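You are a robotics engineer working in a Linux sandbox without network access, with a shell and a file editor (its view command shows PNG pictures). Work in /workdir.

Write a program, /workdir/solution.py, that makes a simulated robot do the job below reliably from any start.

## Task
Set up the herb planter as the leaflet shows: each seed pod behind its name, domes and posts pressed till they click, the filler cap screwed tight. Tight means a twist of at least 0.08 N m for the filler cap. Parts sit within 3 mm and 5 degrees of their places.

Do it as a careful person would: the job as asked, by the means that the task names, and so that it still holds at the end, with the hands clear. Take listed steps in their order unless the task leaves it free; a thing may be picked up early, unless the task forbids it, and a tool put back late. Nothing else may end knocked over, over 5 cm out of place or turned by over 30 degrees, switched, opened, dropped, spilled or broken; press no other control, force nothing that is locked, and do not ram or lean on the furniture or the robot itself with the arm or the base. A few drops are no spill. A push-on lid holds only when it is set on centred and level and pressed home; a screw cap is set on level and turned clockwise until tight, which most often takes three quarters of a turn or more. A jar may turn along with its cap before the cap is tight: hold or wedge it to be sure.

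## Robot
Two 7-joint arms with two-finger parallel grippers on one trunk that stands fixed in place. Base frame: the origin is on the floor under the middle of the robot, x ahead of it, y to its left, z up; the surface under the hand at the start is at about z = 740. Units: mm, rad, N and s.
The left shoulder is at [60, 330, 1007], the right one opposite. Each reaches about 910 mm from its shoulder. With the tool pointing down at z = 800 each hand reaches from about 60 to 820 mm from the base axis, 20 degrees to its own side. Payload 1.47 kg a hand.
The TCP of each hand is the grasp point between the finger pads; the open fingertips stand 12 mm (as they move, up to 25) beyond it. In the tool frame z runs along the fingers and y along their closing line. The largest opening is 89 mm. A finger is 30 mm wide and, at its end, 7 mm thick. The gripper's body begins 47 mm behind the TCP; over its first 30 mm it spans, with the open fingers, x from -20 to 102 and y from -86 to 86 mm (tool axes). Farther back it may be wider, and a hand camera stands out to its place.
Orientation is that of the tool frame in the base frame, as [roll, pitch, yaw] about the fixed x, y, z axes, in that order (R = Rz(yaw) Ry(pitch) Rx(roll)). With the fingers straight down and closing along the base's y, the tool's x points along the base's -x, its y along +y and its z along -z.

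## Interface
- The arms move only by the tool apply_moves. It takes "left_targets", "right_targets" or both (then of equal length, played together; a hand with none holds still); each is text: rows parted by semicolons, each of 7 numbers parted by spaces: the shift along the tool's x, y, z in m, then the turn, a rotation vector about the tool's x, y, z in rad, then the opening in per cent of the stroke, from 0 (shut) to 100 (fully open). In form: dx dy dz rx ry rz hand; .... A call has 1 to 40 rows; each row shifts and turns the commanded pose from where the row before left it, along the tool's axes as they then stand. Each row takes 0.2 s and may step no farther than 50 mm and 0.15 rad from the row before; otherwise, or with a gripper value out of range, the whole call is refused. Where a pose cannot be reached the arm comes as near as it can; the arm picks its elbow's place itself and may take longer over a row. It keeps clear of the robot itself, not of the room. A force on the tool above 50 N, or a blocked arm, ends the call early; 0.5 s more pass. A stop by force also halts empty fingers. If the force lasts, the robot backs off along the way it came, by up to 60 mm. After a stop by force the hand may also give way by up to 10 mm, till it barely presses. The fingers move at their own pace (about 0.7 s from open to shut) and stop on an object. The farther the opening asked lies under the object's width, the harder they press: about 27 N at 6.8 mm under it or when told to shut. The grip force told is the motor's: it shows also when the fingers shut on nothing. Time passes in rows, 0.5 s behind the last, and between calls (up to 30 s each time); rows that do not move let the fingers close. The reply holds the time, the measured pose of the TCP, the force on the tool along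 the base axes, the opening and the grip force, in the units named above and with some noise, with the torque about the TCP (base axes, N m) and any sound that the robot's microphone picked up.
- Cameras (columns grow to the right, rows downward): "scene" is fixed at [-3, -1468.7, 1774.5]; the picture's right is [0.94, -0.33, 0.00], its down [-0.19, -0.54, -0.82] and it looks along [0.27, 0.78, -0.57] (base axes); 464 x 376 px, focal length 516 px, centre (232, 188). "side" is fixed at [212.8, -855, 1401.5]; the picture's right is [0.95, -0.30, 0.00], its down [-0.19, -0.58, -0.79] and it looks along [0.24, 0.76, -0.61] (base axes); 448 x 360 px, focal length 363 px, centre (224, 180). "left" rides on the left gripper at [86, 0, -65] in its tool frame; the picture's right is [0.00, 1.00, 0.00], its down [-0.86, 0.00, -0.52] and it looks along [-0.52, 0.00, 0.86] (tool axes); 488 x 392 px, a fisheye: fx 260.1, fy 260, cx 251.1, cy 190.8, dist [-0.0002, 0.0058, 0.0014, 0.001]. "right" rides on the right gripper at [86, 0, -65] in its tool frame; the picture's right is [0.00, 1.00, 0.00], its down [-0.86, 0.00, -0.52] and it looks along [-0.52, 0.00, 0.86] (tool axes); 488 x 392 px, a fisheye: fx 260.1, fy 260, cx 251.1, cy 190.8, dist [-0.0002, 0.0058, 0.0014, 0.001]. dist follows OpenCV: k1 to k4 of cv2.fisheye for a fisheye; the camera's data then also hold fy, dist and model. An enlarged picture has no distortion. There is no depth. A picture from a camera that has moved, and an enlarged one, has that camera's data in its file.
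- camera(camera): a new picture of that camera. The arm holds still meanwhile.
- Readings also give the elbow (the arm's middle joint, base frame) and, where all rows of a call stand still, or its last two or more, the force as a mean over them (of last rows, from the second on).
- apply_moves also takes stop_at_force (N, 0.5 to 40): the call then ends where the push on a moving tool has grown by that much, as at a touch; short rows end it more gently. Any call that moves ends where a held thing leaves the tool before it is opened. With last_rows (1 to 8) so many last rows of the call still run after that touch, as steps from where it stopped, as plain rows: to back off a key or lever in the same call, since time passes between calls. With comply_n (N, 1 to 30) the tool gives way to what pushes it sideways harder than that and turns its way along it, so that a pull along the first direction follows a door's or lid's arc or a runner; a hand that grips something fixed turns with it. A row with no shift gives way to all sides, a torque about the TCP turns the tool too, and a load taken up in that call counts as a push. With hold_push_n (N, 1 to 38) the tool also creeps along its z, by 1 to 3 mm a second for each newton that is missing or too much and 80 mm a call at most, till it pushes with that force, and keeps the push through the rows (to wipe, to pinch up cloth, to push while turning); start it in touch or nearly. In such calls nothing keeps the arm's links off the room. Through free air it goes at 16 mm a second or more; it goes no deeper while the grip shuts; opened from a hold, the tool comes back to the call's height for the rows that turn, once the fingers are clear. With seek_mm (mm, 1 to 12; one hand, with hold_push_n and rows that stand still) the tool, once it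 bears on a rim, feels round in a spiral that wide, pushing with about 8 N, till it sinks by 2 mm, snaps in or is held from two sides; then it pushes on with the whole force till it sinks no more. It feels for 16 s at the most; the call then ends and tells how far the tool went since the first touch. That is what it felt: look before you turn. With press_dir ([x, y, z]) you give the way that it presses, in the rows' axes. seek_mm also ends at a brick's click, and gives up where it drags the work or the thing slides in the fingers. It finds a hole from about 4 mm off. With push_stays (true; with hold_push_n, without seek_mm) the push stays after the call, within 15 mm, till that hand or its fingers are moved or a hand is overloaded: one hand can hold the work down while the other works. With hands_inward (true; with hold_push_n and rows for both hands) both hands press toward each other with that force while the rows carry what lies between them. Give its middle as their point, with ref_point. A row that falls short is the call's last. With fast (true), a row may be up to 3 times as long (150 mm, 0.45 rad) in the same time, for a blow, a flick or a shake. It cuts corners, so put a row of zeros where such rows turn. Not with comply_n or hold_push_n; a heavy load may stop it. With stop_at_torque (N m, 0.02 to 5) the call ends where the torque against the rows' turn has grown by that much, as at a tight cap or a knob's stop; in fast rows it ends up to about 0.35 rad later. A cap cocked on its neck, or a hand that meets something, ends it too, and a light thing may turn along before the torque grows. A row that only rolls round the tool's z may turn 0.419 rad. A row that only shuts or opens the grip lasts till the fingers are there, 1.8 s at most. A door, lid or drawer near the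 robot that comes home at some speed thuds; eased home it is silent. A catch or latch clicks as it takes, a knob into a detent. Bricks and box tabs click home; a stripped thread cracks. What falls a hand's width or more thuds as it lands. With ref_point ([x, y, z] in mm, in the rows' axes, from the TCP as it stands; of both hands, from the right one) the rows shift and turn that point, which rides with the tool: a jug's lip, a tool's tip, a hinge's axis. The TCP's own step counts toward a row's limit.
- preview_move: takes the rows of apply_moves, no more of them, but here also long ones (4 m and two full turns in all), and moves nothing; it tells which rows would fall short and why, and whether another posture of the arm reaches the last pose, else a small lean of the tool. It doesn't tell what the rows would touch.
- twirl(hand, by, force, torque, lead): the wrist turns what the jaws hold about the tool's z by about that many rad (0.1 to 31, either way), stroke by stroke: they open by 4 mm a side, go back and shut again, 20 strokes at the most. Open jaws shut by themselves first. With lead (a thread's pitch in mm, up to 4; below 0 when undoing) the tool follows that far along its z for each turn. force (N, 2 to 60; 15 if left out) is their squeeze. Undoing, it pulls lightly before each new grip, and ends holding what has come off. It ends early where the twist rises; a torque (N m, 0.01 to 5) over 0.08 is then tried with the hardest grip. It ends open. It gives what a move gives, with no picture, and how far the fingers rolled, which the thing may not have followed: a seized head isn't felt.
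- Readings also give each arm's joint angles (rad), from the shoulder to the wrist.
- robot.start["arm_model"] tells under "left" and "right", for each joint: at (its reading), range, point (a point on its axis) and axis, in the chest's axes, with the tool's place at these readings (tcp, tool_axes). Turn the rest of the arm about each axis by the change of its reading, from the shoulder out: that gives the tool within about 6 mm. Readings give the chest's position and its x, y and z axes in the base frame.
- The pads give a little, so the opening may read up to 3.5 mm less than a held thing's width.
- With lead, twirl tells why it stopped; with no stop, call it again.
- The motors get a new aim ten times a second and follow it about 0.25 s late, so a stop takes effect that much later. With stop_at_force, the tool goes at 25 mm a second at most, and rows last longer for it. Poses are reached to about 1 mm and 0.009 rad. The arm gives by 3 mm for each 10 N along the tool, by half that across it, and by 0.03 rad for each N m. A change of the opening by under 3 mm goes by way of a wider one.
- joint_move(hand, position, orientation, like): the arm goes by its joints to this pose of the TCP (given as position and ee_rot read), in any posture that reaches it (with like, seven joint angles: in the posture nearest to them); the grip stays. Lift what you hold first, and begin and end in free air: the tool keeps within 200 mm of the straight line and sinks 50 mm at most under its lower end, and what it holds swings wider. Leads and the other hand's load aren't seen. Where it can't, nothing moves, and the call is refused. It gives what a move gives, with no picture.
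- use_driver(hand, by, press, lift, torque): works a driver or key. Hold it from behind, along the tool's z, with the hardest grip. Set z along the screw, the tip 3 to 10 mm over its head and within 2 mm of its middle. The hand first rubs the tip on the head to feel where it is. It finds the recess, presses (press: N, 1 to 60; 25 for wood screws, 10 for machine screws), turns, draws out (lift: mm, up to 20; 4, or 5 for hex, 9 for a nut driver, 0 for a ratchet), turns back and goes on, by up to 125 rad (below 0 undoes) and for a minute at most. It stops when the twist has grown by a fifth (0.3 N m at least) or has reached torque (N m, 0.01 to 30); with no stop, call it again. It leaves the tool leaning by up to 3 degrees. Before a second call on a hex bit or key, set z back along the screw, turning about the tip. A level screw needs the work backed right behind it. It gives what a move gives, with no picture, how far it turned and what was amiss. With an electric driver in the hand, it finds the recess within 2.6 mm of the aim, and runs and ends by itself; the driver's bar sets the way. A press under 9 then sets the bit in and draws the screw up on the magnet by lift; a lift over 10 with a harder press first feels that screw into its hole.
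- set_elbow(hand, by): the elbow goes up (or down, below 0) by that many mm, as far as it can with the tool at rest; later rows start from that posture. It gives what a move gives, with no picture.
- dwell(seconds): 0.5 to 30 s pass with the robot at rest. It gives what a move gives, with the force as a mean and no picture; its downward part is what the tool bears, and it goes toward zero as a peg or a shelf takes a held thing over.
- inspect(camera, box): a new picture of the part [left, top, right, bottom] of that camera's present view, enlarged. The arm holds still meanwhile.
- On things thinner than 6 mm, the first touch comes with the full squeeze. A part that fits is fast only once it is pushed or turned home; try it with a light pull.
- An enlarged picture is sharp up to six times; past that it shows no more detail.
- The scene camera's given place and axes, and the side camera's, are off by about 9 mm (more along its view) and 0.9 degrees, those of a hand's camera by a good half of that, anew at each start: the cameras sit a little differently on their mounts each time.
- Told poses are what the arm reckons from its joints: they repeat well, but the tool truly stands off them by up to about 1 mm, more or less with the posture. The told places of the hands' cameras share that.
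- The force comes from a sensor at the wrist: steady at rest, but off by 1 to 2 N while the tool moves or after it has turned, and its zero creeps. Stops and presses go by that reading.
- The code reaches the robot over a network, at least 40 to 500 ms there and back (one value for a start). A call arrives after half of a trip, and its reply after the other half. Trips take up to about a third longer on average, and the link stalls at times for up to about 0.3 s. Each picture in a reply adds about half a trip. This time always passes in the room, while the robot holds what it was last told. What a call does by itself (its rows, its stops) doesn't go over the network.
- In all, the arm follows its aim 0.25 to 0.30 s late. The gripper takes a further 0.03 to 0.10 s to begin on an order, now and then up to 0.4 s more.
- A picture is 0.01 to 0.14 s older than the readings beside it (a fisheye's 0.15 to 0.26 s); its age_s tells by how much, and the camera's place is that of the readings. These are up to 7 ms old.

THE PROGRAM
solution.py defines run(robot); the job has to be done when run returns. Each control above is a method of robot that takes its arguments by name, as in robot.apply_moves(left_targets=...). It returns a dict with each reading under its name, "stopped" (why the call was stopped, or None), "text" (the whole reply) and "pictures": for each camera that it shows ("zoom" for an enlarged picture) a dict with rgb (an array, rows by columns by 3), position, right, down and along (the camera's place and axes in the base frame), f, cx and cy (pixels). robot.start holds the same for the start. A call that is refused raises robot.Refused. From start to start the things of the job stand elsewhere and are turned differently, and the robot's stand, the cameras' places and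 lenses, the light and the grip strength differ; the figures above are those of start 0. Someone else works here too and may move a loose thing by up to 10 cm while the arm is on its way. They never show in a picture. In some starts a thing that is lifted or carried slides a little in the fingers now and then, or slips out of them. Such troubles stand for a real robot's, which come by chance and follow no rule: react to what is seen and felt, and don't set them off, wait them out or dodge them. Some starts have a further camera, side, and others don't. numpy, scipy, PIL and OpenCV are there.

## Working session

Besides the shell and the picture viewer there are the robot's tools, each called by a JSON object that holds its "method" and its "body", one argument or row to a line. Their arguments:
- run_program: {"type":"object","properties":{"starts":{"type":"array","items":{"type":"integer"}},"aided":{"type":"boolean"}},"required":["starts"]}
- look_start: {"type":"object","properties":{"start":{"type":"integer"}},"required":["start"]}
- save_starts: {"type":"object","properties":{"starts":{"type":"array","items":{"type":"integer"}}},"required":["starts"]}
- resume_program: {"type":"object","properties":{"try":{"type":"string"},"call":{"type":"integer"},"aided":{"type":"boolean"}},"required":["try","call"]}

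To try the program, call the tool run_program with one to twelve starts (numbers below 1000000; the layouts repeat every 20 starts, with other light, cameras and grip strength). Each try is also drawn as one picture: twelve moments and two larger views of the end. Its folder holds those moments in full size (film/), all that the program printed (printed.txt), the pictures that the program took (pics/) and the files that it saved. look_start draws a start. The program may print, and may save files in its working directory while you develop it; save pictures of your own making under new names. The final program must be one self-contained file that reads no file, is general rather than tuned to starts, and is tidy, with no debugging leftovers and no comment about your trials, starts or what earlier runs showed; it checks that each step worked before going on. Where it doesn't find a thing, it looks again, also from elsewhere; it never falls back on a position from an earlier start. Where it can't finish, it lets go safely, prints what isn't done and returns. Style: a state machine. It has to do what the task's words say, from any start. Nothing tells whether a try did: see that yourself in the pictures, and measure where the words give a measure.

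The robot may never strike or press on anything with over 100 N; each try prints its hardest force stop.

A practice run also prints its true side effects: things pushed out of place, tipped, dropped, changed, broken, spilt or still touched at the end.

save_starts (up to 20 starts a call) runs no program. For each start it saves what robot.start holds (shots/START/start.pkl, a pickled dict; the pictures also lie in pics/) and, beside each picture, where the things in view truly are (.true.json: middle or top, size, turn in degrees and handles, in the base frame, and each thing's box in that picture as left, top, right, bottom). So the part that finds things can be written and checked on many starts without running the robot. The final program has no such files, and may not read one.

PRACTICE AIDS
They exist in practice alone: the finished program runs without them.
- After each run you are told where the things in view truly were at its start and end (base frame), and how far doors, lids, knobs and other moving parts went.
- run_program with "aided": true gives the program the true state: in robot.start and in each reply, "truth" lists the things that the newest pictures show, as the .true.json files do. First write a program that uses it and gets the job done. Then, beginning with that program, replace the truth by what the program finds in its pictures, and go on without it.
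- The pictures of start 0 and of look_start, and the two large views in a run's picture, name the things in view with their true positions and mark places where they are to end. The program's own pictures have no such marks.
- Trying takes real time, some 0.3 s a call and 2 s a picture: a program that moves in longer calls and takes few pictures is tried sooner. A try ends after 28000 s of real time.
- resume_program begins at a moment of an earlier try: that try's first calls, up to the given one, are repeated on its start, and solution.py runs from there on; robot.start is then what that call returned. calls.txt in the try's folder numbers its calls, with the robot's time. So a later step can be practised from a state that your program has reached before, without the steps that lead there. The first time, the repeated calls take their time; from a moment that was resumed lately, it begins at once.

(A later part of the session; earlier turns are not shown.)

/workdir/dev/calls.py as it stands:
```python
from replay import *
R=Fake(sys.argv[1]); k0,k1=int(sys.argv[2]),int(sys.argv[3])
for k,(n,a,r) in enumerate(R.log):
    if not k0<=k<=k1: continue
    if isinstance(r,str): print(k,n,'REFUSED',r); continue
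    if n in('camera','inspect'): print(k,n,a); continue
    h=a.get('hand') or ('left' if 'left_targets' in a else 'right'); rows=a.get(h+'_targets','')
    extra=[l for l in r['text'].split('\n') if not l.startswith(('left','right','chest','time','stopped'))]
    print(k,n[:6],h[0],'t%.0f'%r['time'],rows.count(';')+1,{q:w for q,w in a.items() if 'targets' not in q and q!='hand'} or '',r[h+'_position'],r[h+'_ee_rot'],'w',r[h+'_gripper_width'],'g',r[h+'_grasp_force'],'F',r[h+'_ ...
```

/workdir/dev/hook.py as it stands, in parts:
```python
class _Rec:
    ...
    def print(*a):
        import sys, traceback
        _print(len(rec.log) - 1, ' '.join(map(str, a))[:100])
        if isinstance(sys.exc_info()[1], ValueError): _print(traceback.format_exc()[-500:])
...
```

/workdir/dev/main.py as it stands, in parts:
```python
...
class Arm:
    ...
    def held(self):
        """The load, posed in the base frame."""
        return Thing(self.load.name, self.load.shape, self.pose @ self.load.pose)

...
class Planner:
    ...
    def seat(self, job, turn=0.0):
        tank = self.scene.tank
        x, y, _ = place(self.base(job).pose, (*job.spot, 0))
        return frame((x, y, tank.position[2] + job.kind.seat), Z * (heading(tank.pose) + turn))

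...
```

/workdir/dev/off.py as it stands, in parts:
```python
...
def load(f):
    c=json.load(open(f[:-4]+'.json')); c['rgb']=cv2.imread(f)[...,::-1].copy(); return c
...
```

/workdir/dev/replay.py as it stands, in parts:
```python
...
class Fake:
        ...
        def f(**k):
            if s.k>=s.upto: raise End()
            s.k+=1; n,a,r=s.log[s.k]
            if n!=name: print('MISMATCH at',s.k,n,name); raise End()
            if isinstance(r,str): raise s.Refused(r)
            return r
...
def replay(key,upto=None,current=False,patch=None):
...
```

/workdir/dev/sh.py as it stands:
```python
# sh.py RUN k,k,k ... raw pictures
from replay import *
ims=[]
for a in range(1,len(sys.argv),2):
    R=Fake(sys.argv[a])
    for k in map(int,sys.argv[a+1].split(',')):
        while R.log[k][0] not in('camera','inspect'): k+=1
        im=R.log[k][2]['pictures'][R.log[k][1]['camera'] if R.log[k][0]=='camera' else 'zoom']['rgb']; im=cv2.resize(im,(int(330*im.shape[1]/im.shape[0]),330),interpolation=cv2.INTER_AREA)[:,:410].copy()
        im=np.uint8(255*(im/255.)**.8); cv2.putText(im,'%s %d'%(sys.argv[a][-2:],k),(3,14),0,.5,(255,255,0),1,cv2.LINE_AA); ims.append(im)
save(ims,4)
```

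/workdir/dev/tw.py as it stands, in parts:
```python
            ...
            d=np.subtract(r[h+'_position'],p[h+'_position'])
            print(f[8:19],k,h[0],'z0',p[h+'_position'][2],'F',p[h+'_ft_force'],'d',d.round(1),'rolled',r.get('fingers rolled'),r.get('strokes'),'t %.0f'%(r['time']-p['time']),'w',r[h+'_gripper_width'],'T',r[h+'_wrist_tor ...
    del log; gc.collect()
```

```bash
cd /workdir/dev; python calls.py 027_start85 316 400 | cut -c1-260
```

```text
316 apply_ l t625 4  [540.2, -234.0, 964.2] [-3.141, -0.302, -1.023] w 16.1 g 27.4 F [0.0, 0.2, -0.5] Tz 0.0  
317 apply_ l t632 29 {'stop_at_force': 25} [540.5, -235.0, 931.6] [-3.14, -0.303, -1.023] w 16.1 g 27.6 F [-4.8, 5.0, 9.7] Tz 0.01  ['heard: snap']
318 apply_ l t633 2  [540.4, -234.9, 931.6] [-3.14, -0.303, -1.023] w 25.5 g 0.2 F [0.2, -0.1, 0.4] Tz 0.0  
319 apply_ l t635 6  [541.2, -234.9, 991.8] [-3.14, -0.303, -1.023] w 25.5 g 0.0 F [-0.1, 0.1, 0.0] Tz 0.0  
320 inspect {'camera': 'left', 'box': [132, 70, 391, 329]}
321 apply_ l t639 17  [706.2, 235.6, 968.1] [3.138, 0.002, -0.224] w 29.7 g 0.0 F [-0.2, 0.0, 0.2] Tz -0.01  
322 inspect {'camera': 'left', 'box': [161, 64, 302, 205]}
323 apply_ l t641 4 {'stop_at_force': 5} [705.2, 234.7, 951.8] [3.138, 0.0, -0.232] w 29.7 g 0.0 F [-0.1, -0.1, -0.2] Tz 0.0  
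324 apply_ l t642 2  [705.3, 234.8, 952.1] [3.138, 0.0, -0.232] w 29.7 g 0.1 F [0.3, 0.0, -0.3] Tz 0.0  
325 apply_ l t646 14 {'stop_at_force': 5} [705.1, 235.5, 901.5] [3.138, 0.0, -0.232] w 29.7 g 0.1 F [-0.4, -0.2, 0.2] Tz 0.0  
326 apply_ l t647 2  [705.0, 235.4, 901.4] [-3.136, 0.0, -0.232] w 16.1 g 28.0 F [-0.4, 0.1, 0.1] Tz 0.0  
327 apply_ l t648 4  [705.2, 235.5, 968.5] [-3.136, 0.002, -0.232] w 16.1 g 27.6 F [-0.3, -0.3, -0.7] Tz 0.0  
328 apply_ l t651 11  [534.5, 106.3, 984.5] [-3.136, -0.002, -1.025] w 16.1 g 27.5 F [0.2, 0.0, -0.6] Tz 0.0  
329 inspect {'camera': 'left', 'box': [141, 120, 385, 364]}
330 inspect {'camera': 'left', 'box': [201, 80, 313, 192]}
331 apply_ l t653 4  [535.2, 106.0, 960.2] [-3.131, -0.007, -1.025] w 16.1 g 27.5 F [0.0, 0.0, -0.5] Tz 0.0  
332 apply_ l t660 29 {'stop_at_force': 25} [538.3, 103.0, 931.6] [-3.127, -0.021, -1.026] w 15.6 g 28.1 F [-2.4, -0.4, 18.4] Tz 0.01  
333 apply_ l t663 13 {'stop_at_force': 38} [538.9, 103.1, 929.5] [-3.128, -0.026, -1.03] w 15.6 g 27.7 F [-2.8, -1.7, 35.1] Tz 0.0  
334 dwell r t664 1 {'seconds': 1.0} [330.1, -579.5, 1082.4] [3.136, 0.0, 0.944] w 56.1 g 0.1 F [-0.1, -0.3, 0.0] Tz 0.01  
335 dwell r t666 1 {'seconds': 1.0} [330.1, -579.5, 1082.4] [3.136, 0.0, 0.944] w 56.1 g 0.0 F [-0.3, -0.3, -0.1] Tz 0.0  
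336 apply_ l t668 5 {'stop_at_force': 15} [533.6, 108.4, 947.4] [-3.141, 0.003, -1.028] w 15.6 g 27.9 F [-0.3, 0.1, -0.6] Tz 0.0  
337 apply_ r t673 20  [560.0, -315.0, 1003.3] [3.135, 0.188, -1.429] w 88.9 g 0.0 F [-0.5, -0.4, -0.4] Tz -0.01  
338 camera {'camera': 'right'}
339 apply_ r t676 9  [442.0, -271.3, 1005.6] [3.138, 0.192, -2.428] w 88.9 g 0.1 F [-0.1, -0.4, 0.2] Tz 0.06  
340 camera {'camera': 'right'}
341 apply_ r t684 27  [330.7, -580.4, 1079.7] [-3.14, 0.0, 0.942] w 88.9 g 0.0 F [-0.2, -0.4, -0.3] Tz 0.0  
342 joint_ r t685 1 {'position': [330.0, -580.0, 1080.0], 'like': [0.1, -0.5, -0.7, 2.1, -0.3, 1.5, -1.4], 'orientation': [3.141592653589793, 2.220446049250313e-16, 0.9415926535897929]} [329.7, -579.9, 1080.0] [3.14, 0.0, 0.942] w 88.9 g 0.0 F [-0.3, -0.4, -0.
343 apply_ l t686 4  [535.0, 105.6, 985.2] [-3.135, -0.007, -1.028] w 15.6 g 28.1 F [-0.2, 0.1, -0.6] Tz 0.0  
344 inspect {'camera': 'left', 'box': [142, 121, 384, 363]}
345 inspect {'camera': 'left', 'box': [201, 81, 313, 193]}
346 apply_ l t688 4  [534.0, 106.8, 960.6] [-3.138, -0.066, -1.028] w 15.6 g 27.8 F [-0.4, -0.2, -0.5] Tz 0.01  
347 apply_ l t695 29 {'stop_at_force': 25} [534.1, 107.1, 917.9] [-3.138, -0.068, -1.028] w 15.6 g 28.2 F [-0.7, 2.1, -0.1] Tz 0.0  
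348 apply_ l t696 4 {'stop_at_force': 38} [534.1, 106.8, 915.1] [-3.136, -0.066, -1.028] w 15.6 g 27.6 F [-0.7, 2.9, 0.0] Tz 0.0  
349 dwell r t698 1 {'seconds': 1.0} [329.8, -580.0, 1080.1] [3.14, 0.0, 0.942] w 88.9 g 0.1 F [-0.2, -0.2, 0.1] Tz 0.0  
350 dwell r t699 1 {'seconds': 1.0} [329.8, -579.9, 1080.1] [3.14, 0.0, 0.942] w 88.9 g 0.0 F [0.0, -0.3, 0.1] Tz 0.01  
351 apply_ l t702 5 {'stop_at_force': 15} [533.9, 106.4, 960.3] [-3.14, -0.077, -1.028] w 15.6 g 27.8 F [0.0, 0.0, -0.2] Tz 0.0  
352 apply_ r t706 17  [610.5, -296.2, 1005.6] [3.138, 0.192, -1.007] w 88.9 g 0.0 F [-0.5, -0.4, -0.2] Tz -0.01  
353 camera {'camera': 'right'}
354 apply_ r t709 9  [486.2, -304.5, 1005.5] [3.138, 0.196, -2.009] w 88.9 g 0.1 F [-0.5, -0.5, 0.0] Tz 0.03  
355 camera {'camera': 'right'}
356 apply_ r t717 24  [329.9, -580.5, 1080.0] [3.141, 0.002, 0.943] w 88.9 g 0.2 F [0.0, -0.1, -0.2] Tz 0.0  
357 joint_ r t718 1 {'position': [330.0, -580.0, 1080.0], 'like': [0.1, -0.5, -0.7, 2.1, -0.3, 1.5, -1.4], 'orientation': [3.141592653589793, 2.220446049250313e-16, 0.9415926535897929]} [330.2, -580.2, 1079.6] [3.141, 0.003, 0.943] w 88.9 g 0.0 F [-0.4, -0.2, 
358 apply_ l t720 4  [534.9, 106.1, 984.9] [-3.131, -0.073, -1.028] w 15.6 g 27.8 F [0.3, -0.2, -0.4] Tz 0.0  
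359 inspect {'camera': 'left', 'box': [148, 131, 379, 362]}
360 inspect {'camera': 'left', 'box': [202, 93, 313, 203]}
361 apply_ l t722 5  [535.0, 105.9, 952.1] [-3.136, -0.066, -1.019] w 15.6 g 27.6 F [0.3, 0.3, 0.0] Tz -0.01  
362 apply_ l t728 29 {'stop_at_force': 25} [536.6, 105.0, 929.8] [-3.14, -0.059, -1.019] w 15.6 g 27.9 F [0.3, 0.0, 0.6] Tz 0.0 stopped in row 27 (left hand): the force on the tool changed by as much as  
363 apply_ l t730 8  [535.1, 105.7, 977.3] [-3.138, -0.061, -1.019] w 15.6 g 28.3 F [0.4, -0.4, -0.5] Tz -0.01  
364 inspect {'camera': 'left', 'box': [139, 132, 390, 383]}
365 inspect {'camera': 'left', 'box': [200, 92, 313, 206]}
366 apply_ l t732 4  [535.0, 106.0, 952.1] [-3.135, -0.066, -1.028] w 15.6 g 27.3 F [0.2, 0.2, -0.5] Tz 0.0  
367 apply_ l t738 29 {'stop_at_force': 25} [534.8, 106.7, 910.6] [-3.136, -0.063, -1.028] w 15.6 g 28.2 F [-1.6, 0.3, -0.7] Tz 0.0  
368 apply_ l t740 4 {'stop_at_force': 38} [535.0, 106.1, 906.4] [-3.138, -0.061, -1.028] w 15.6 g 27.8 F [-1.2, 0.8, 0.1] Tz 0.0  
369 dwell r t741 1 {'seconds': 1.0} [330.1, -580.3, 1079.8] [3.141, 0.003, 0.943] w 88.9 g 0.0 F [-0.3, -0.2, 0.0] Tz 0.01  
370 dwell r t743 1 {'seconds': 1.0} [330.1, -580.3, 1079.8] [3.141, 0.003, 0.943] w 88.9 g 0.1 F [-0.2, -0.5, 0.0] Tz 0.0  
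371 apply_ l t745 5 {'stop_at_force': 15} [534.7, 106.1, 952.2] [-3.133, -0.068, -1.028] w 15.6 g 27.9 F [-0.1, -0.1, -0.7] Tz 0.0  
372 apply_ r t750 20  [556.3, -315.0, 1005.9] [-3.14, 0.195, -1.459] w 88.9 g 0.1 F [-0.4, -0.3, 0.1] Tz -0.01  
373 camera {'camera': 'right'}
374 apply_ r t753 9  [439.4, -268.0, 1004.7] [-3.14, 0.194, -2.454] w 88.9 g 0.0 F [-0.2, -0.4, 0.4] Tz 0.06  
375 camera {'camera': 'right'}
376 apply_ r t760 27  [329.9, -580.3, 1080.4] [-3.136, 0.0, 0.939] w 88.9 g 0.1 F [-0.4, -0.5, 0.2] Tz 0.0  
377 joint_ r t762 1 {'position': [330.0, -580.0, 1080.0], 'like': [0.1, -0.5, -0.7, 2.1, -0.3, 1.5, -1.4], 'orientation': [3.141592653589793, 2.220446049250313e-16, 0.9415926535897929]} [329.5, -580.1, 1079.9] [3.14, 0.0, 0.942] w 88.9 g 0.0 F [-0.1, -0.3, 0.3
378 apply_ l t763 4  [535.4, 105.8, 977.3] [-3.135, -0.068, -1.028] w 15.6 g 27.9 F [-0.3, 0.1, -1.0] Tz 0.0  
379 inspect {'camera': 'left', 'box': [139, 133, 390, 384]}
380 inspect {'camera': 'left', 'box': [201, 94, 314, 207]}
381 apply_ l t765 4  [535.1, 104.7, 951.4] [-3.134, -0.066, -1.028] w 15.6 g 27.7 F [-0.3, 0.4, -0.3] Tz 0.0  
382 apply_ l t771 29 {'stop_at_force': 25} [535.8, 104.7, 929.8] [-3.138, -0.063, -1.028] w 15.6 g 28.0 F [0.5, 0.0, -0.1] Tz 0.0 stopped in row 27 (left hand): the force on the tool changed by as much as  
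383 apply_ l t773 8  [534.8, 105.3, 977.1] [-3.138, -0.063, -1.028] w 15.6 g 28.4 F [0.1, -0.4, -1.1] Tz 0.01  
384 inspect {'camera': 'left', 'box': [139, 133, 390, 384]}
385 inspect {'camera': 'left', 'box': [200, 93, 313, 206]}
386 apply_ l t775 4  [534.9, 105.9, 951.7] [-3.135, -0.068, -1.028] w 15.6 g 27.6 F [0.1, -0.4, -0.9] Tz 0.0  
387 apply_ l t782 29 {'stop_at_force': 25} [534.8, 106.4, 910.0] [-3.137, -0.065, -1.028] w 15.6 g 27.9 F [-0.9, 0.3, -0.4] Tz 0.0  
388 apply_ l t783 4 {'stop_at_force': 38} [535.2, 106.3, 906.2] [-3.138, -0.063, -1.028] w 15.6 g 27.8 F [-1.6, 0.6, 0.4] Tz 0.0  
389 dwell r t785 1 {'seconds': 1.0} [329.4, -580.2, 1080.0] [3.14, 0.0, 0.942] w 88.9 g 0.0 F [0.0, -0.2, 0.0] Tz 0.01  
390 dwell r t786 1 {'seconds': 1.0} [329.4, -580.2, 1080.0] [3.14, 0.0, 0.942] w 88.9 g 0.1 F [0.0, -0.2, -0.1] Tz 0.01  
391 apply_ l t789 5 {'stop_at_force': 15} [534.9, 106.5, 951.3] [-3.135, -0.068, -1.028] w 15.6 g 27.8 F [-0.1, -0.3, -0.5] Tz 0.0  
392 apply_ l t792 11  [620.1, 349.5, 958.3] [-3.131, -0.07, -0.237] w 15.6 g 28.2 F [0.2, 0.4, -0.5] Tz 0.0  
393 apply_ l t796 19 {'stop_at_force': 4} [619.8, 349.7, 887.9] [-3.131, -0.07, -0.237] w 15.6 g 27.7 F [-0.3, -0.4, 0.1] Tz 0.01  
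394 apply_ l t798 2  [619.6, 349.5, 888.0] [-3.135, -0.066, -0.234] w 25.5 g 0.1 F [0.1, -0.4, -0.1] Tz 0.0  
395 apply_ l t799 4  [619.2, 349.5, 956.3] [-3.135, -0.066, -0.234] w 25.5 g 0.1 F [-0.1, -0.4, -0.4] Tz 0.0  
396 apply_ l t803 17  [468.5, 7.5, 1056.8] [-3.138, -0.363, -2.073] w 88.9 g 0.1 F [-0.3, -0.2, 0.0] Tz 0.01  
397 camera {'camera': 'left'}
398 apply_ l t807 16  [646.1, 9.7, 1056.4] [3.14, -0.359, -0.138] w 88.9 g 0.1 F [-0.2, -0.2, -0.2] Tz 0.02  
399 camera {'camera': 'left'}
400 apply_ l t810 9  [623.5, 261.6, 1055.6] [-3.14, -0.451, -0.133] w 88.9 g 0.2 F [0.1, -0.1, 0.3] Tz 0.01  
```

```bash
cd /workdir/dev; python sh.py 027_start85 313,314,320,322,329,330,344,345,359,360,379,380; python calls.py 027_start85 303 316 | cut -c1-220
```

```text
303 apply_ r t600 6  [543.2, -183.6, 903.2] [3.142, 0.009, 1.064] w 56.1 g 0.0 F [-0.3, -0.1, 0.1] Tz 0.01  
304 inspect {'camera': 'right', 'box': [165, 117, 330, 282]}
305 apply_ r t604 14  [330.4, -579.6, 1082.5] [3.138, 0.0, 0.944] w 56.1 g 0.1 F [-0.3, -0.1, 0.1] Tz 0.0  
306 apply_ l t608 14  [698.0, 291.0, 973.1] [-3.14, -0.302, 0.03] w 29.7 g 0.1 F [0.1, 0.0, 0.0] Tz 0.01  
307 inspect {'camera': 'left', 'box': [209, 109, 344, 244]}
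308 apply_ l t610 4 {'stop_at_force': 5} [698.9, 291.4, 955.6] [-3.14, -0.302, 0.038] w 29.7 g 0.2 F [0.0, 0.0, 0.1] Tz 0.0  
309 apply_ l t611 2  [698.8, 291.4, 955.6] [-3.14, -0.302, 0.038] w 29.7 g 0.0 F [0.1, 0.1, 0.0] Tz 0.0  
310 apply_ l t614 14 {'stop_at_force': 5} [699.6, 292.0, 904.9] [-3.14, -0.302, 0.038] w 29.7 g 0.1 F [-0.2, 0.0, 0.2] Tz 0.0  
311 apply_ l t616 2  [699.6, 292.0, 905.0] [-3.14, -0.302, 0.038] w 16.1 g 27.7 F [-0.3, -0.3, 0.4] Tz 0.01  
312 apply_ l t617 4  [700.2, 291.9, 972.9] [-3.14, -0.302, 0.038] w 16.1 g 28.5 F [-0.3, 0.4, -0.7] Tz -0.02  
313 apply_ l t623 26  [542.6, -233.5, 989.7] [-3.141, -0.303, -1.023] w 16.1 g 28.0 F [-0.4, 0.0, -0.8] Tz 0.02  
314 inspect {'camera': 'left', 'box': [177, 167, 350, 340]}
315 inspect {'camera': 'left', 'box': [203, 131, 308, 236]}
316 apply_ l t625 4  [540.2, -234.0, 964.2] [-3.141, -0.302, -1.023] w 16.1 g 27.4 F [0.0, 0.2, -0.5] Tz 0.0  
```

View /workdir/dev/v.png

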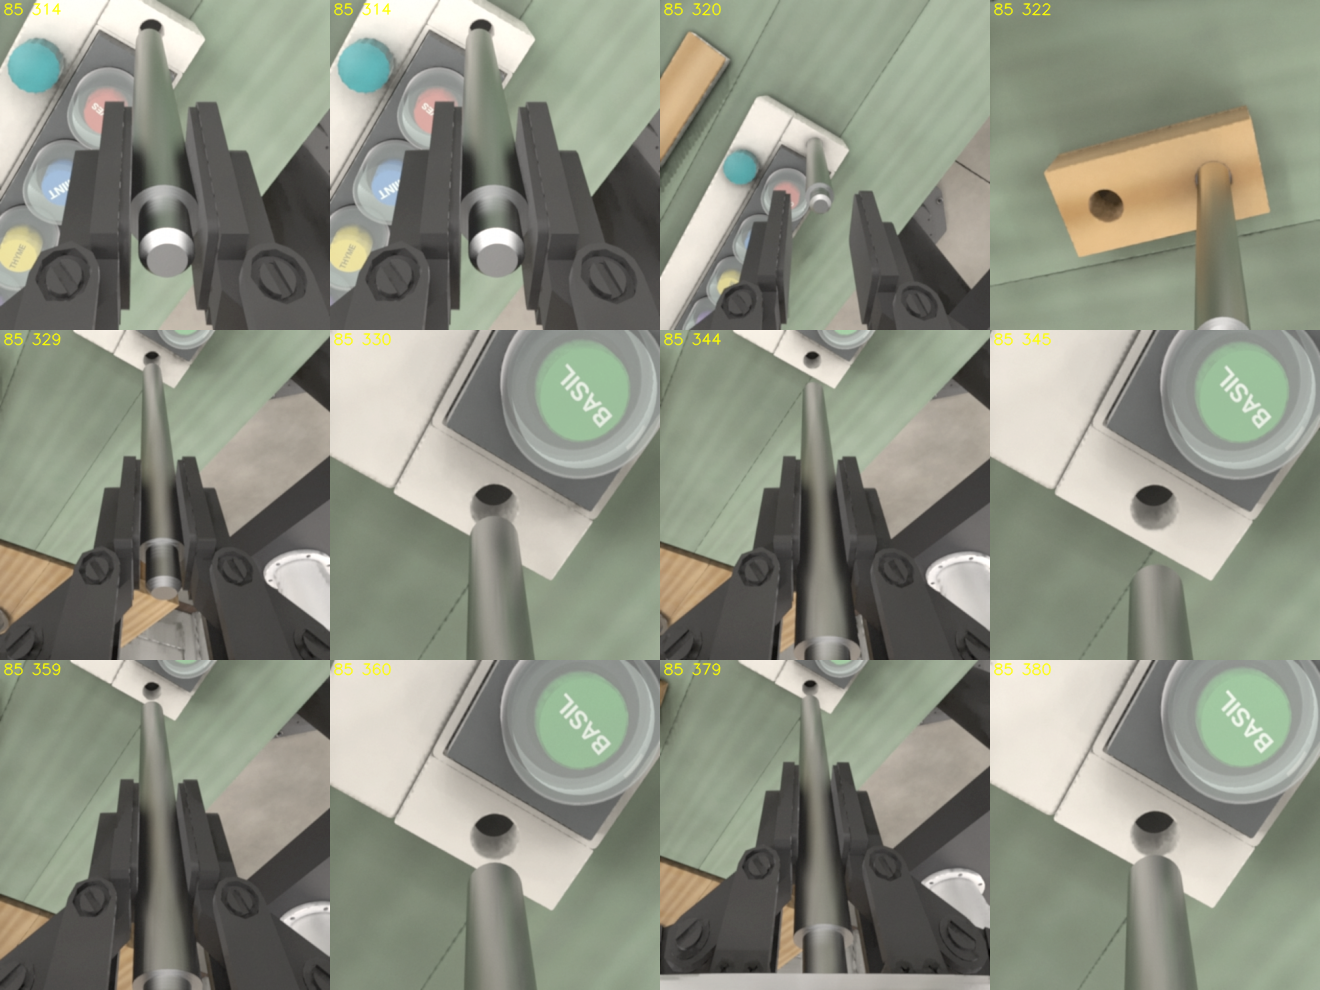

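```bash
cd /workdir/dev; cat replay.py; cat hook.py; cat t15.py
```

```text
from tools import *
import types,os
class End(Exception): pass
def rundir(key): return sorted(glob.glob(f'/workdir/runs/*{key}*'))[-1] if not os.path.isdir(f'/workdir/runs/{key}') else f'/workdir/runs/{key}'
class Fake:
    class Refused(Exception): pass
    def __init__(s,key,upto=None):
        s.dir=rundir(key); s.log=pickle.load(open(s.dir+'/log.pkl','rb')); s.start=s.log[0][2]; s.k=0; s.upto=upto or len(s.log)-1
    def __getattr__(s,name):
        def f(**k):
            if s.k>=s.upto: raise End()
            s.k+=1; n,a,r=s.log[s.k]
            if n!=name: print('MISMATCH at',s.k,n,name); raise End()
            if isinstance(r,str): raise s.Refused(r)
            return r
        return f
def module(key,current=False):
    if current: return main
    src=open(rundir(key)+'/solution.py').read().split('class _Rec')[0]
    m=types.ModuleType('sol'); sys.modules['sol']=m; exec(compile(src,rundir(key)+'/solution.py','exec'),m.__dict__); return m
def replay(key,upto=None,current=False,patch=None):
    m=module(key,current); R=Fake(key,upto); fits=[]; views=[]
    fo=m.fit_outline
    def spy(V,shape,guess,fr,blockers=(),**kw):
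        f=fo(V,shape,guess,fr,blockers,**kw); fits.append(dict(k=R.k,views=V,shape=shape,guess=guess,fr=fr,fit=f,blockers=[m.Thing(b.name,b.shape,b.pose.copy()) for b in blockers],who=[sys._getframe(d).f_code.co_name for d in (1,2,3)])); return f
    vw=m.Arm.view
    if not patch or getattr(patch,'spy',False): m.fit_outline=spy
    def spyv(self,*a,**k):
        v=vw(self,*a,**k); v.k=R.k; (views.append(v) if m.fit_outline is spy else None); return v
    m.Arm.view=spyv
    P=m.Planter(R)
    if patch: patch(m,R,P)
    try: P.run()
    except End: pass
    m.fit_outline=fo; m.Arm.view=vw
    return m,R,P,fits,views
def shapename(m,sh):
    for n,v in m.__dict__.items():
        if v is sh: return n
    for n,v in m.PODS.items():
        if v is sh: return n
    return '?'
def showfit(m,F,scale=2,crop=True,view=0):
    v=F['views'][view]; f=F['fit']; sh=F['shape']
    im=cv2.resize(v.lens['rgb'],None,fx=scale,fy=scale,interpolation=cv2.INTER_CUBIC); im=np.uint8(255*(im/255.)**.7)
    e=m.Edges(v,sh.edges(place(inverse(f.pose),v.eye),3/v.focal[0]),f.pose,3,F['blockers'])
    if len(e.points)>=8:
        o,w=e.nearest(1.5)
        for p,oo,ww in zip(e.pixels,o,w): cv2.circle(im,tuple(np.int32((p+.5)*scale*4-2)),4,(0,255,0) if ww>.25 and abs(oo)<1 else (255,0,255),-1,cv2.LINE_AA,2)
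        if crop:
            lo=np.maximum(np.int32((e.pixels.min(0)-20)*scale),0); hi=np.int32((e.pixels.max(0)+20)*scale); im=im[lo[1]:hi[1],lo[0]:hi[0]].copy()
    cv2.putText(im,'%d %s %.2f'%(F['k'],who(F),f.quality),(3,14),0,.45,(255,255,0),1,cv2.LINE_AA)
    return im
def who(F): return F['who'][0] if F['who'][0] not in('fit','<genexpr>') else F['who'][1]
def delta(F):
    f=F['fit']; g=F['guess']; c=F['shape'].middle
    return 'd',(place(f.pose,c)-place(g,c)).round(1),'r',(1000*(g[:3,:3]@turn_between(g,f.pose))).round(0)
def listfits(m,fits,k0=0,k1=1e9,names=None):
    for i,F in enumerate(fits):
        if k0<=F['k']<=k1 and (not names or who(F) in names): f=F['fit']; print('k',F['k'],who(F),shapename(m,F['shape']),'q %.2f n %d'%(f.quality,f.count),*delta(F))
def cached(key,upto=None):
    import io,contextlib
    fn=rundir(key)+'/fits.pkl'; m=module(key)
    if os.path.exists(fn):
        d=pickle.load(open(fn,'rb'))
        for F in d: F['shape']=getattr(m,F['sn']) if F['sn'] not in m.PODS else m.PODS[F['sn']]
        return m,d
    with contextlib.redirect_stdout(io.StringIO()): m,R,P,fits,views=replay(key)
    for F in fits: F['sn']=shapename(m,F['shape'])
    pickle.dump(fits,open(fn,'wb')); return m,fits


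class _Rec:
    def __init__(self, robot, resume):
        import pickle
        self._r = robot; self.Refused = robot.Refused
        self.old = pickle.load(open('/workdir/runs/%s/log.pkl' % resume[0], 'rb'))[:resume[1] + 1] if resume else [('start', {}, robot.start)]
        self.start = self.old[0][2]; self.log = [self.old[0]]
    def __getattr__(self, name):
        def f(**k):
            if len(self.log) < len(self.old):
                n, a, r = self.old[len(self.log)]
                assert n == name, ('replay mismatch', len(self.log), n, name)
                self.log.append((n, a, r))
                if len(self.log) == len(self.old): print('--- live')
                if isinstance(r, str): raise self.Refused(r)
                return r
            try:
                r = getattr(self._r, name)(**k)
            except self.Refused as e:
                self.log.append((name, k, str(e))); raise
            self.log.append((name, k, r))
            return r
        return f

_run = run
_print = print
def run(robot):
    import pickle, time
    global print
    rec = _Rec(robot, RESUME); t = time.time()
    def print(*a):
        import sys, traceback
        _print(len(rec.log) - 1, ' '.join(map(str, a))[:100])
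        if isinstance(sys.exc_info()[1], ValueError): _print(traceback.format_exc()[-500:])
    try:
        _run(rec)
    finally:
        _print('real', round(time.time() - t), 'cpu', round(time.process_time()), 'calls', len(rec.log))
        pickle.dump(rec.log, open('log.pkl', 'wb'))
# t15.py RUN k NAME: the scene at a choose, from a replay; cached
from replay import *
import io,contextlib,types,time
SHN={n:s for n,s,c in STOCK}; SHN.update({'spare '+n:s for n,s,c in STOCK})
def at(run,k):
    fn=rundir(run)+'/at%d.pkl'%k
    if not os.path.exists(fn):
        with contextlib.redirect_stdout(io.StringIO()): m,R,P,_,_=replay(run,k,patch=lambda *a:None)
        sc=P.scene
        pickle.dump(dict(tank=sc.tank.pose,edges=sc.edges,seated=[(t.name,t.pose) for t in sc.seated],loose=[(t.name,t.pose) for t in sc.loose],start=R.start,jobs=[(j.name,j.spot,j.base and j.base.part and j.base.part.pose,j.base and j.base.name) for j in P.jobs]),open(fn,'wb'))
    h=pickle.load(open(fn,'rb'))
    sc=Scene.__new__(Scene); sc.tank=Thing('tank',TANK,h['tank']); sc.table=h['tank'][2,3]; sc.edges=h['edges']
    sc.seated=[Thing(n,SHN[n],p) for n,p in h['seated']]; sc.loose=[Thing(n.replace('spare ',''),SHN[n],p) for n,p in h['loose']]
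    arms=[Arm(types.SimpleNamespace(start=h['start']),s) for s in HANDS]; kinds={j.name:j.kind for j in list_jobs(HERBS)}
    jobs=[Job(n,kinds[n],spot,bn and Job(bn,kinds[bn],(0,0),None,None if bp is None else Thing(bn,SHN[bn],bp))) for n,spot,bp,bn in h['jobs']]
    return sc,Planner(sc,arms),jobs
def tell(P):
    kinds={}
    for p in P:
        key=(p.arm.side[0],p.part.name,tuple(p.part.middle.round().astype(int).tolist()),'drag' if p.drag is not None else 'aside' if p.aside else 'over' if p.next_grip is not None else 'direct')
        if key not in kinds or p.merit>kinds[key].merit: kinds[key]=p
    for k,p in kinds.items(): print('   ',*k,round(p.merit),'' if p.drag is None else p.drag.round())
def plan_view(sc,c,r=260):
    im=np.full((2*r*1,2*r*1,3),255,np.uint8)
    px=lambda p:np.int32(np.stack([r-(p[...,1]-c[1]),r-(p[...,0]-c[0])],-1))
    for t in sc.things():
        for piece in t.shape.pieces: cv2.polylines(im,[cv2.convexHull(px(place(t.pose,piece.points)))],True,(0,0,0) if t not in sc.loose else (200,0,0),1)
    g=np.stack(np.meshgrid(np.arange(-r,r,3.)+c[0],np.arange(-r,r,3.)+c[1]),-1).reshape(-1,2)
    for p in px(g[overhang(sc.edges,g)>0]): cv2.circle(im,tuple(p.tolist()),0,(0,0,255))
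    return im
if __name__=='__main__':
    ims=[]
    for a in sys.argv[1:]:
        run,k,name=a.split(':'); sc,pl,jobs=at(run,int(k)); job=[j for j in jobs if j.name==name][0]; part=sc.named(name)[-1]
        print(run,k,name,part.middle.round(),'tilt %.2f'%tilt(part.pose)); t=time.time(); tell(pl.takings(job,part)+pl.clearings(list_jobs(HERBS),part)); ims.append(plan_view(sc,part.middle))
    save(ims,min(3,len(ims)))
```

```bash
cd /workdir/dev; cat > t22.py <<'E'
# measured miss of the part's end over its seat, before going down
from replay import *
import io,contextlib
def patch(m,R,P):
    for nm in ('press','lower','set_on'):
        def wrap_(f,nm):
            def g():
                arm=P.plan.arm; job=P.plan.job; seat=P.planner.seat(job,P.turn)
                a=(arm.held.position-seat[:3,3])[:2]; k=R.k
                try: return f()
                finally:
                    if arm.load: b=(arm.held.position-seat[:3,3]); rows.append((run,k,job.name,arm.side,a,b,R.log[R.k][2][arm.side+'_ft_force']))
            g.__name__=nm; return g
        setattr(P,nm,wrap_(getattr(P,nm),nm))
rows=[]
for run in sys.argv[2:]:
    with contextlib.redirect_stdout(io.StringIO()): replay(run,patch=patch)
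pickle.dump(rows,open(sys.argv[1],'wb'))
E
export OMP_NUM_THREADS=1; (time python t22.py m1.pkl 027_start80 027_start81 027_start82 027_start83 027_start84 027_start85 > a.log 2>&1) 2>&1 | grep real & (python t22.py m2.pkl 027_start86 027_start87 027_start88 027_start89 027_start90 027_start91 > b.log 2>&1); wait; cat a.log b.log | tail; python - <<'E'
import pickle,numpy as np
rows=pickle.load(open('/workdir/dev/m1.pkl','rb'))+pickle.load(open('/workdir/dev/m2.pkl','rb'))
for r in rows:
    if r[2]=='post': print(r[0][-2:],r[1],r[3][0],r[4].round(1),'%.1f'%np.hypot(*r[4]),'after',r[5].round(1),r[6])
for n in ('filler cap','deck','net pot','pod','dome','post','lamp bar'):
    d=np.array([np.hypot(*r[4]) for r in rows if n in r[2]]); print(n,len(d),np.percentile(d,[50,90,100]).round(2))
E
```

```text
Still running in the background as job /tmp/bash_jobs.1000/46100916dc1d (pid 10642).
```

```bash
cd /workdir/dev; python sh.py 027_start85 397,399,401,403,405,407,409,411,414,416,418,420; cat /workdir/runs/027_start85/printed.txt | cut -c1-150
```

```text
333 press (post): it did not click
348 press (post): it did not click
368 press (post): it did not click
388 press (post): it did not click
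449 choose: not found: post
504 choose: not found: post
560 choose: not found: post
619 choose: not found: post
676 choose: not found: post
733 choose: not found: post
736 Not done: post, lamp bar
real 2166 cpu 287 calls 737
```

View /workdir/dev/v.png

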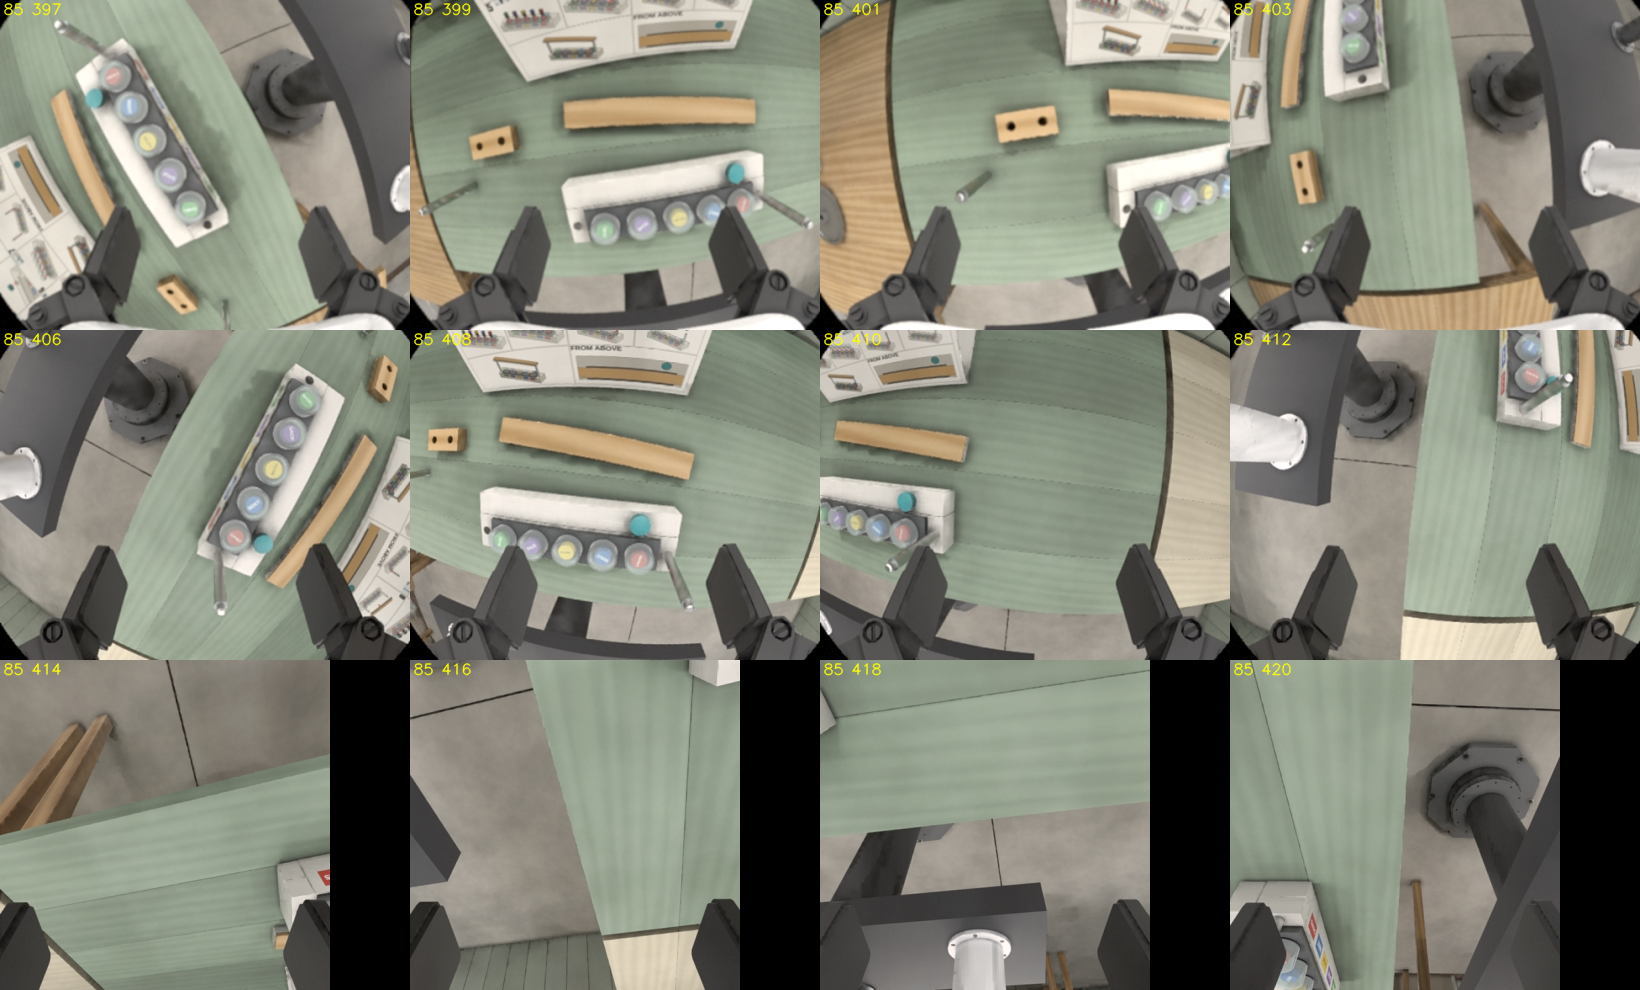

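```bash
cat /tmp/bash_jobs.1000/46100916dc1d/stdout /tmp/bash_jobs.1000/46100916dc1d/stderr
```

```text
real	10m29.848s
80 392 l [-0.8  0.6] 1.0 after [ 0.1 -0.3 -0.8] [-2.6, 4.3, 10.3]
80 407 l [-0.   0.2] 0.2 after [ 0.4 -0.3 -0.9] [-6.7, 3.3, 18.7]
81 341 l [0.1 0.1] 0.2 after [ 0.7  0.1 -0.7] [-4.7, 4.8, 14.0]
81 356 l [ 1.1 -0.5] 1.2 after [ 0.5 -0.5 -0.3] [-8.7, 2.5, 18.7]
82 311 l [-0.1  0.3] 0.3 after [ 0.6 -0.8 -1.2] [-5.5, 7.0, 10.1]
82 326 l [-0.4 -1.2] 1.3 after [ 0.6 -0.8 -0.9] [-5.8, 2.4, 12.4]
83 309 r [-0.1  0. ] 0.1 after [ 1.1  0.4 -0.9] [-7.9, -1.2, 14.2]
83 326 l [0.  0.4] 0.4 after [ 0.8 -0.3 -0.6] [-7.4, 4.3, 15.9]
84 341 r [0.2 0.8] 0.9 after [ 0.4  0.3 -1.3] [-9.5, -1.3, 14.5]
84 357 l [0.3 0.1] 0.3 after [ 1.5 -1.4  3.9] [-7.7, 4.4, 22.5]
85 316 l [-0.4  0.8] 0.9 after [ 0.1 -0.3 -1.7] [-4.8, 5.0, 9.7]
85 331 l [0.8 0.9] 1.3 after [ 6.5 -4.3 -0. ] [-2.8, -1.7, 35.1]
85 346 l [-1.3  0.6] 1.5 after [ -0.9   0.8 -14. ] [-0.7, 2.9, 0.0]
85 361 l [-0.1 -0.5] 0.5 after [ 0.4 -0.8  8.2] [0.3, 0.0, 0.6]
85 366 l [-0.  -0.1] 0.1 after [ -0.8   0.5 -15. ] [-1.2, 0.8, 0.1]
85 381 l [ 0.4 -0.9] 1.0 after [ 0.3 -0.8  8.5] [0.5, 0.0, -0.1]
85 386 l [-0.  -0.4] 0.4 after [ -0.5   0.4 -15.1] [-1.6, 0.6, 0.4]
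86 319 l [-0.   0.2] 0.2 after [ 0.1  0.5 -0.6] [-4.2, 5.7, 14.0]
86 334 l [-0.4  0.5] 0.6 after [ 0.7 -0.8 -0.4] [-6.5, 4.1, 19.8]
87 344 l [0. 0.] 0.1 after [ 0.8 -1.  -0.9] [-4.7, 6.6, 13.3]
87 359 l [-0.7 -0.8] 1.1 after [ 0.6 -0.9 -0.6] [-5.4, 2.0, 16.6]
88 324 l [0.5 0.4] 0.7 after [ 0.7 -0.8 -1. ] [-4.3, 5.7, 13.6]
88 339 l [-0.7  0.4] 0.8 after [ 0.6 -0.7 -1.5] [-8.8, 5.4, 20.2]
89 345 l [0.2 0.1] 0.2 after [ 0.5  0.2 -1.1] [-2.2, 4.5, 11.3]
89 360 l [ 0.6 -0. ] 0.6 after [ 0.7  0.3 -1. ] [-8.3, 5.0, 20.1]
90 314 r [-0.9 -0.8] 1.2 after [-0.2  0.2 -0.8] [-8.1, -0.2, 15.7]
90 330 l [-0.4 -0.7] 0.8 after [-0.3 -0.6 -0.7] [-7.2, 6.0, 19.3]
91 312 r [0.3 0.1] 0.3 after [ 1.   0.6 -1. ] [-10.3, -2.1, 20.1]
91 328 l [-0.1  0.5] 0.5 after [ 0.2  0.9 -0.6] [-7.5, 5.3, 19.1]
filler cap 15 [0.51 0.77 0.86]
deck 13 [0.42 0.81 0.85]
net pot 60 [0.49 0.79 1.08]
pod 60 [0.49 0.8  1.44]
dome 60 [0.44 0.83 1.13]
post 29 [0.57 1.23 1.46]
lamp bar 12 [0.38 0.57 0.86]
```

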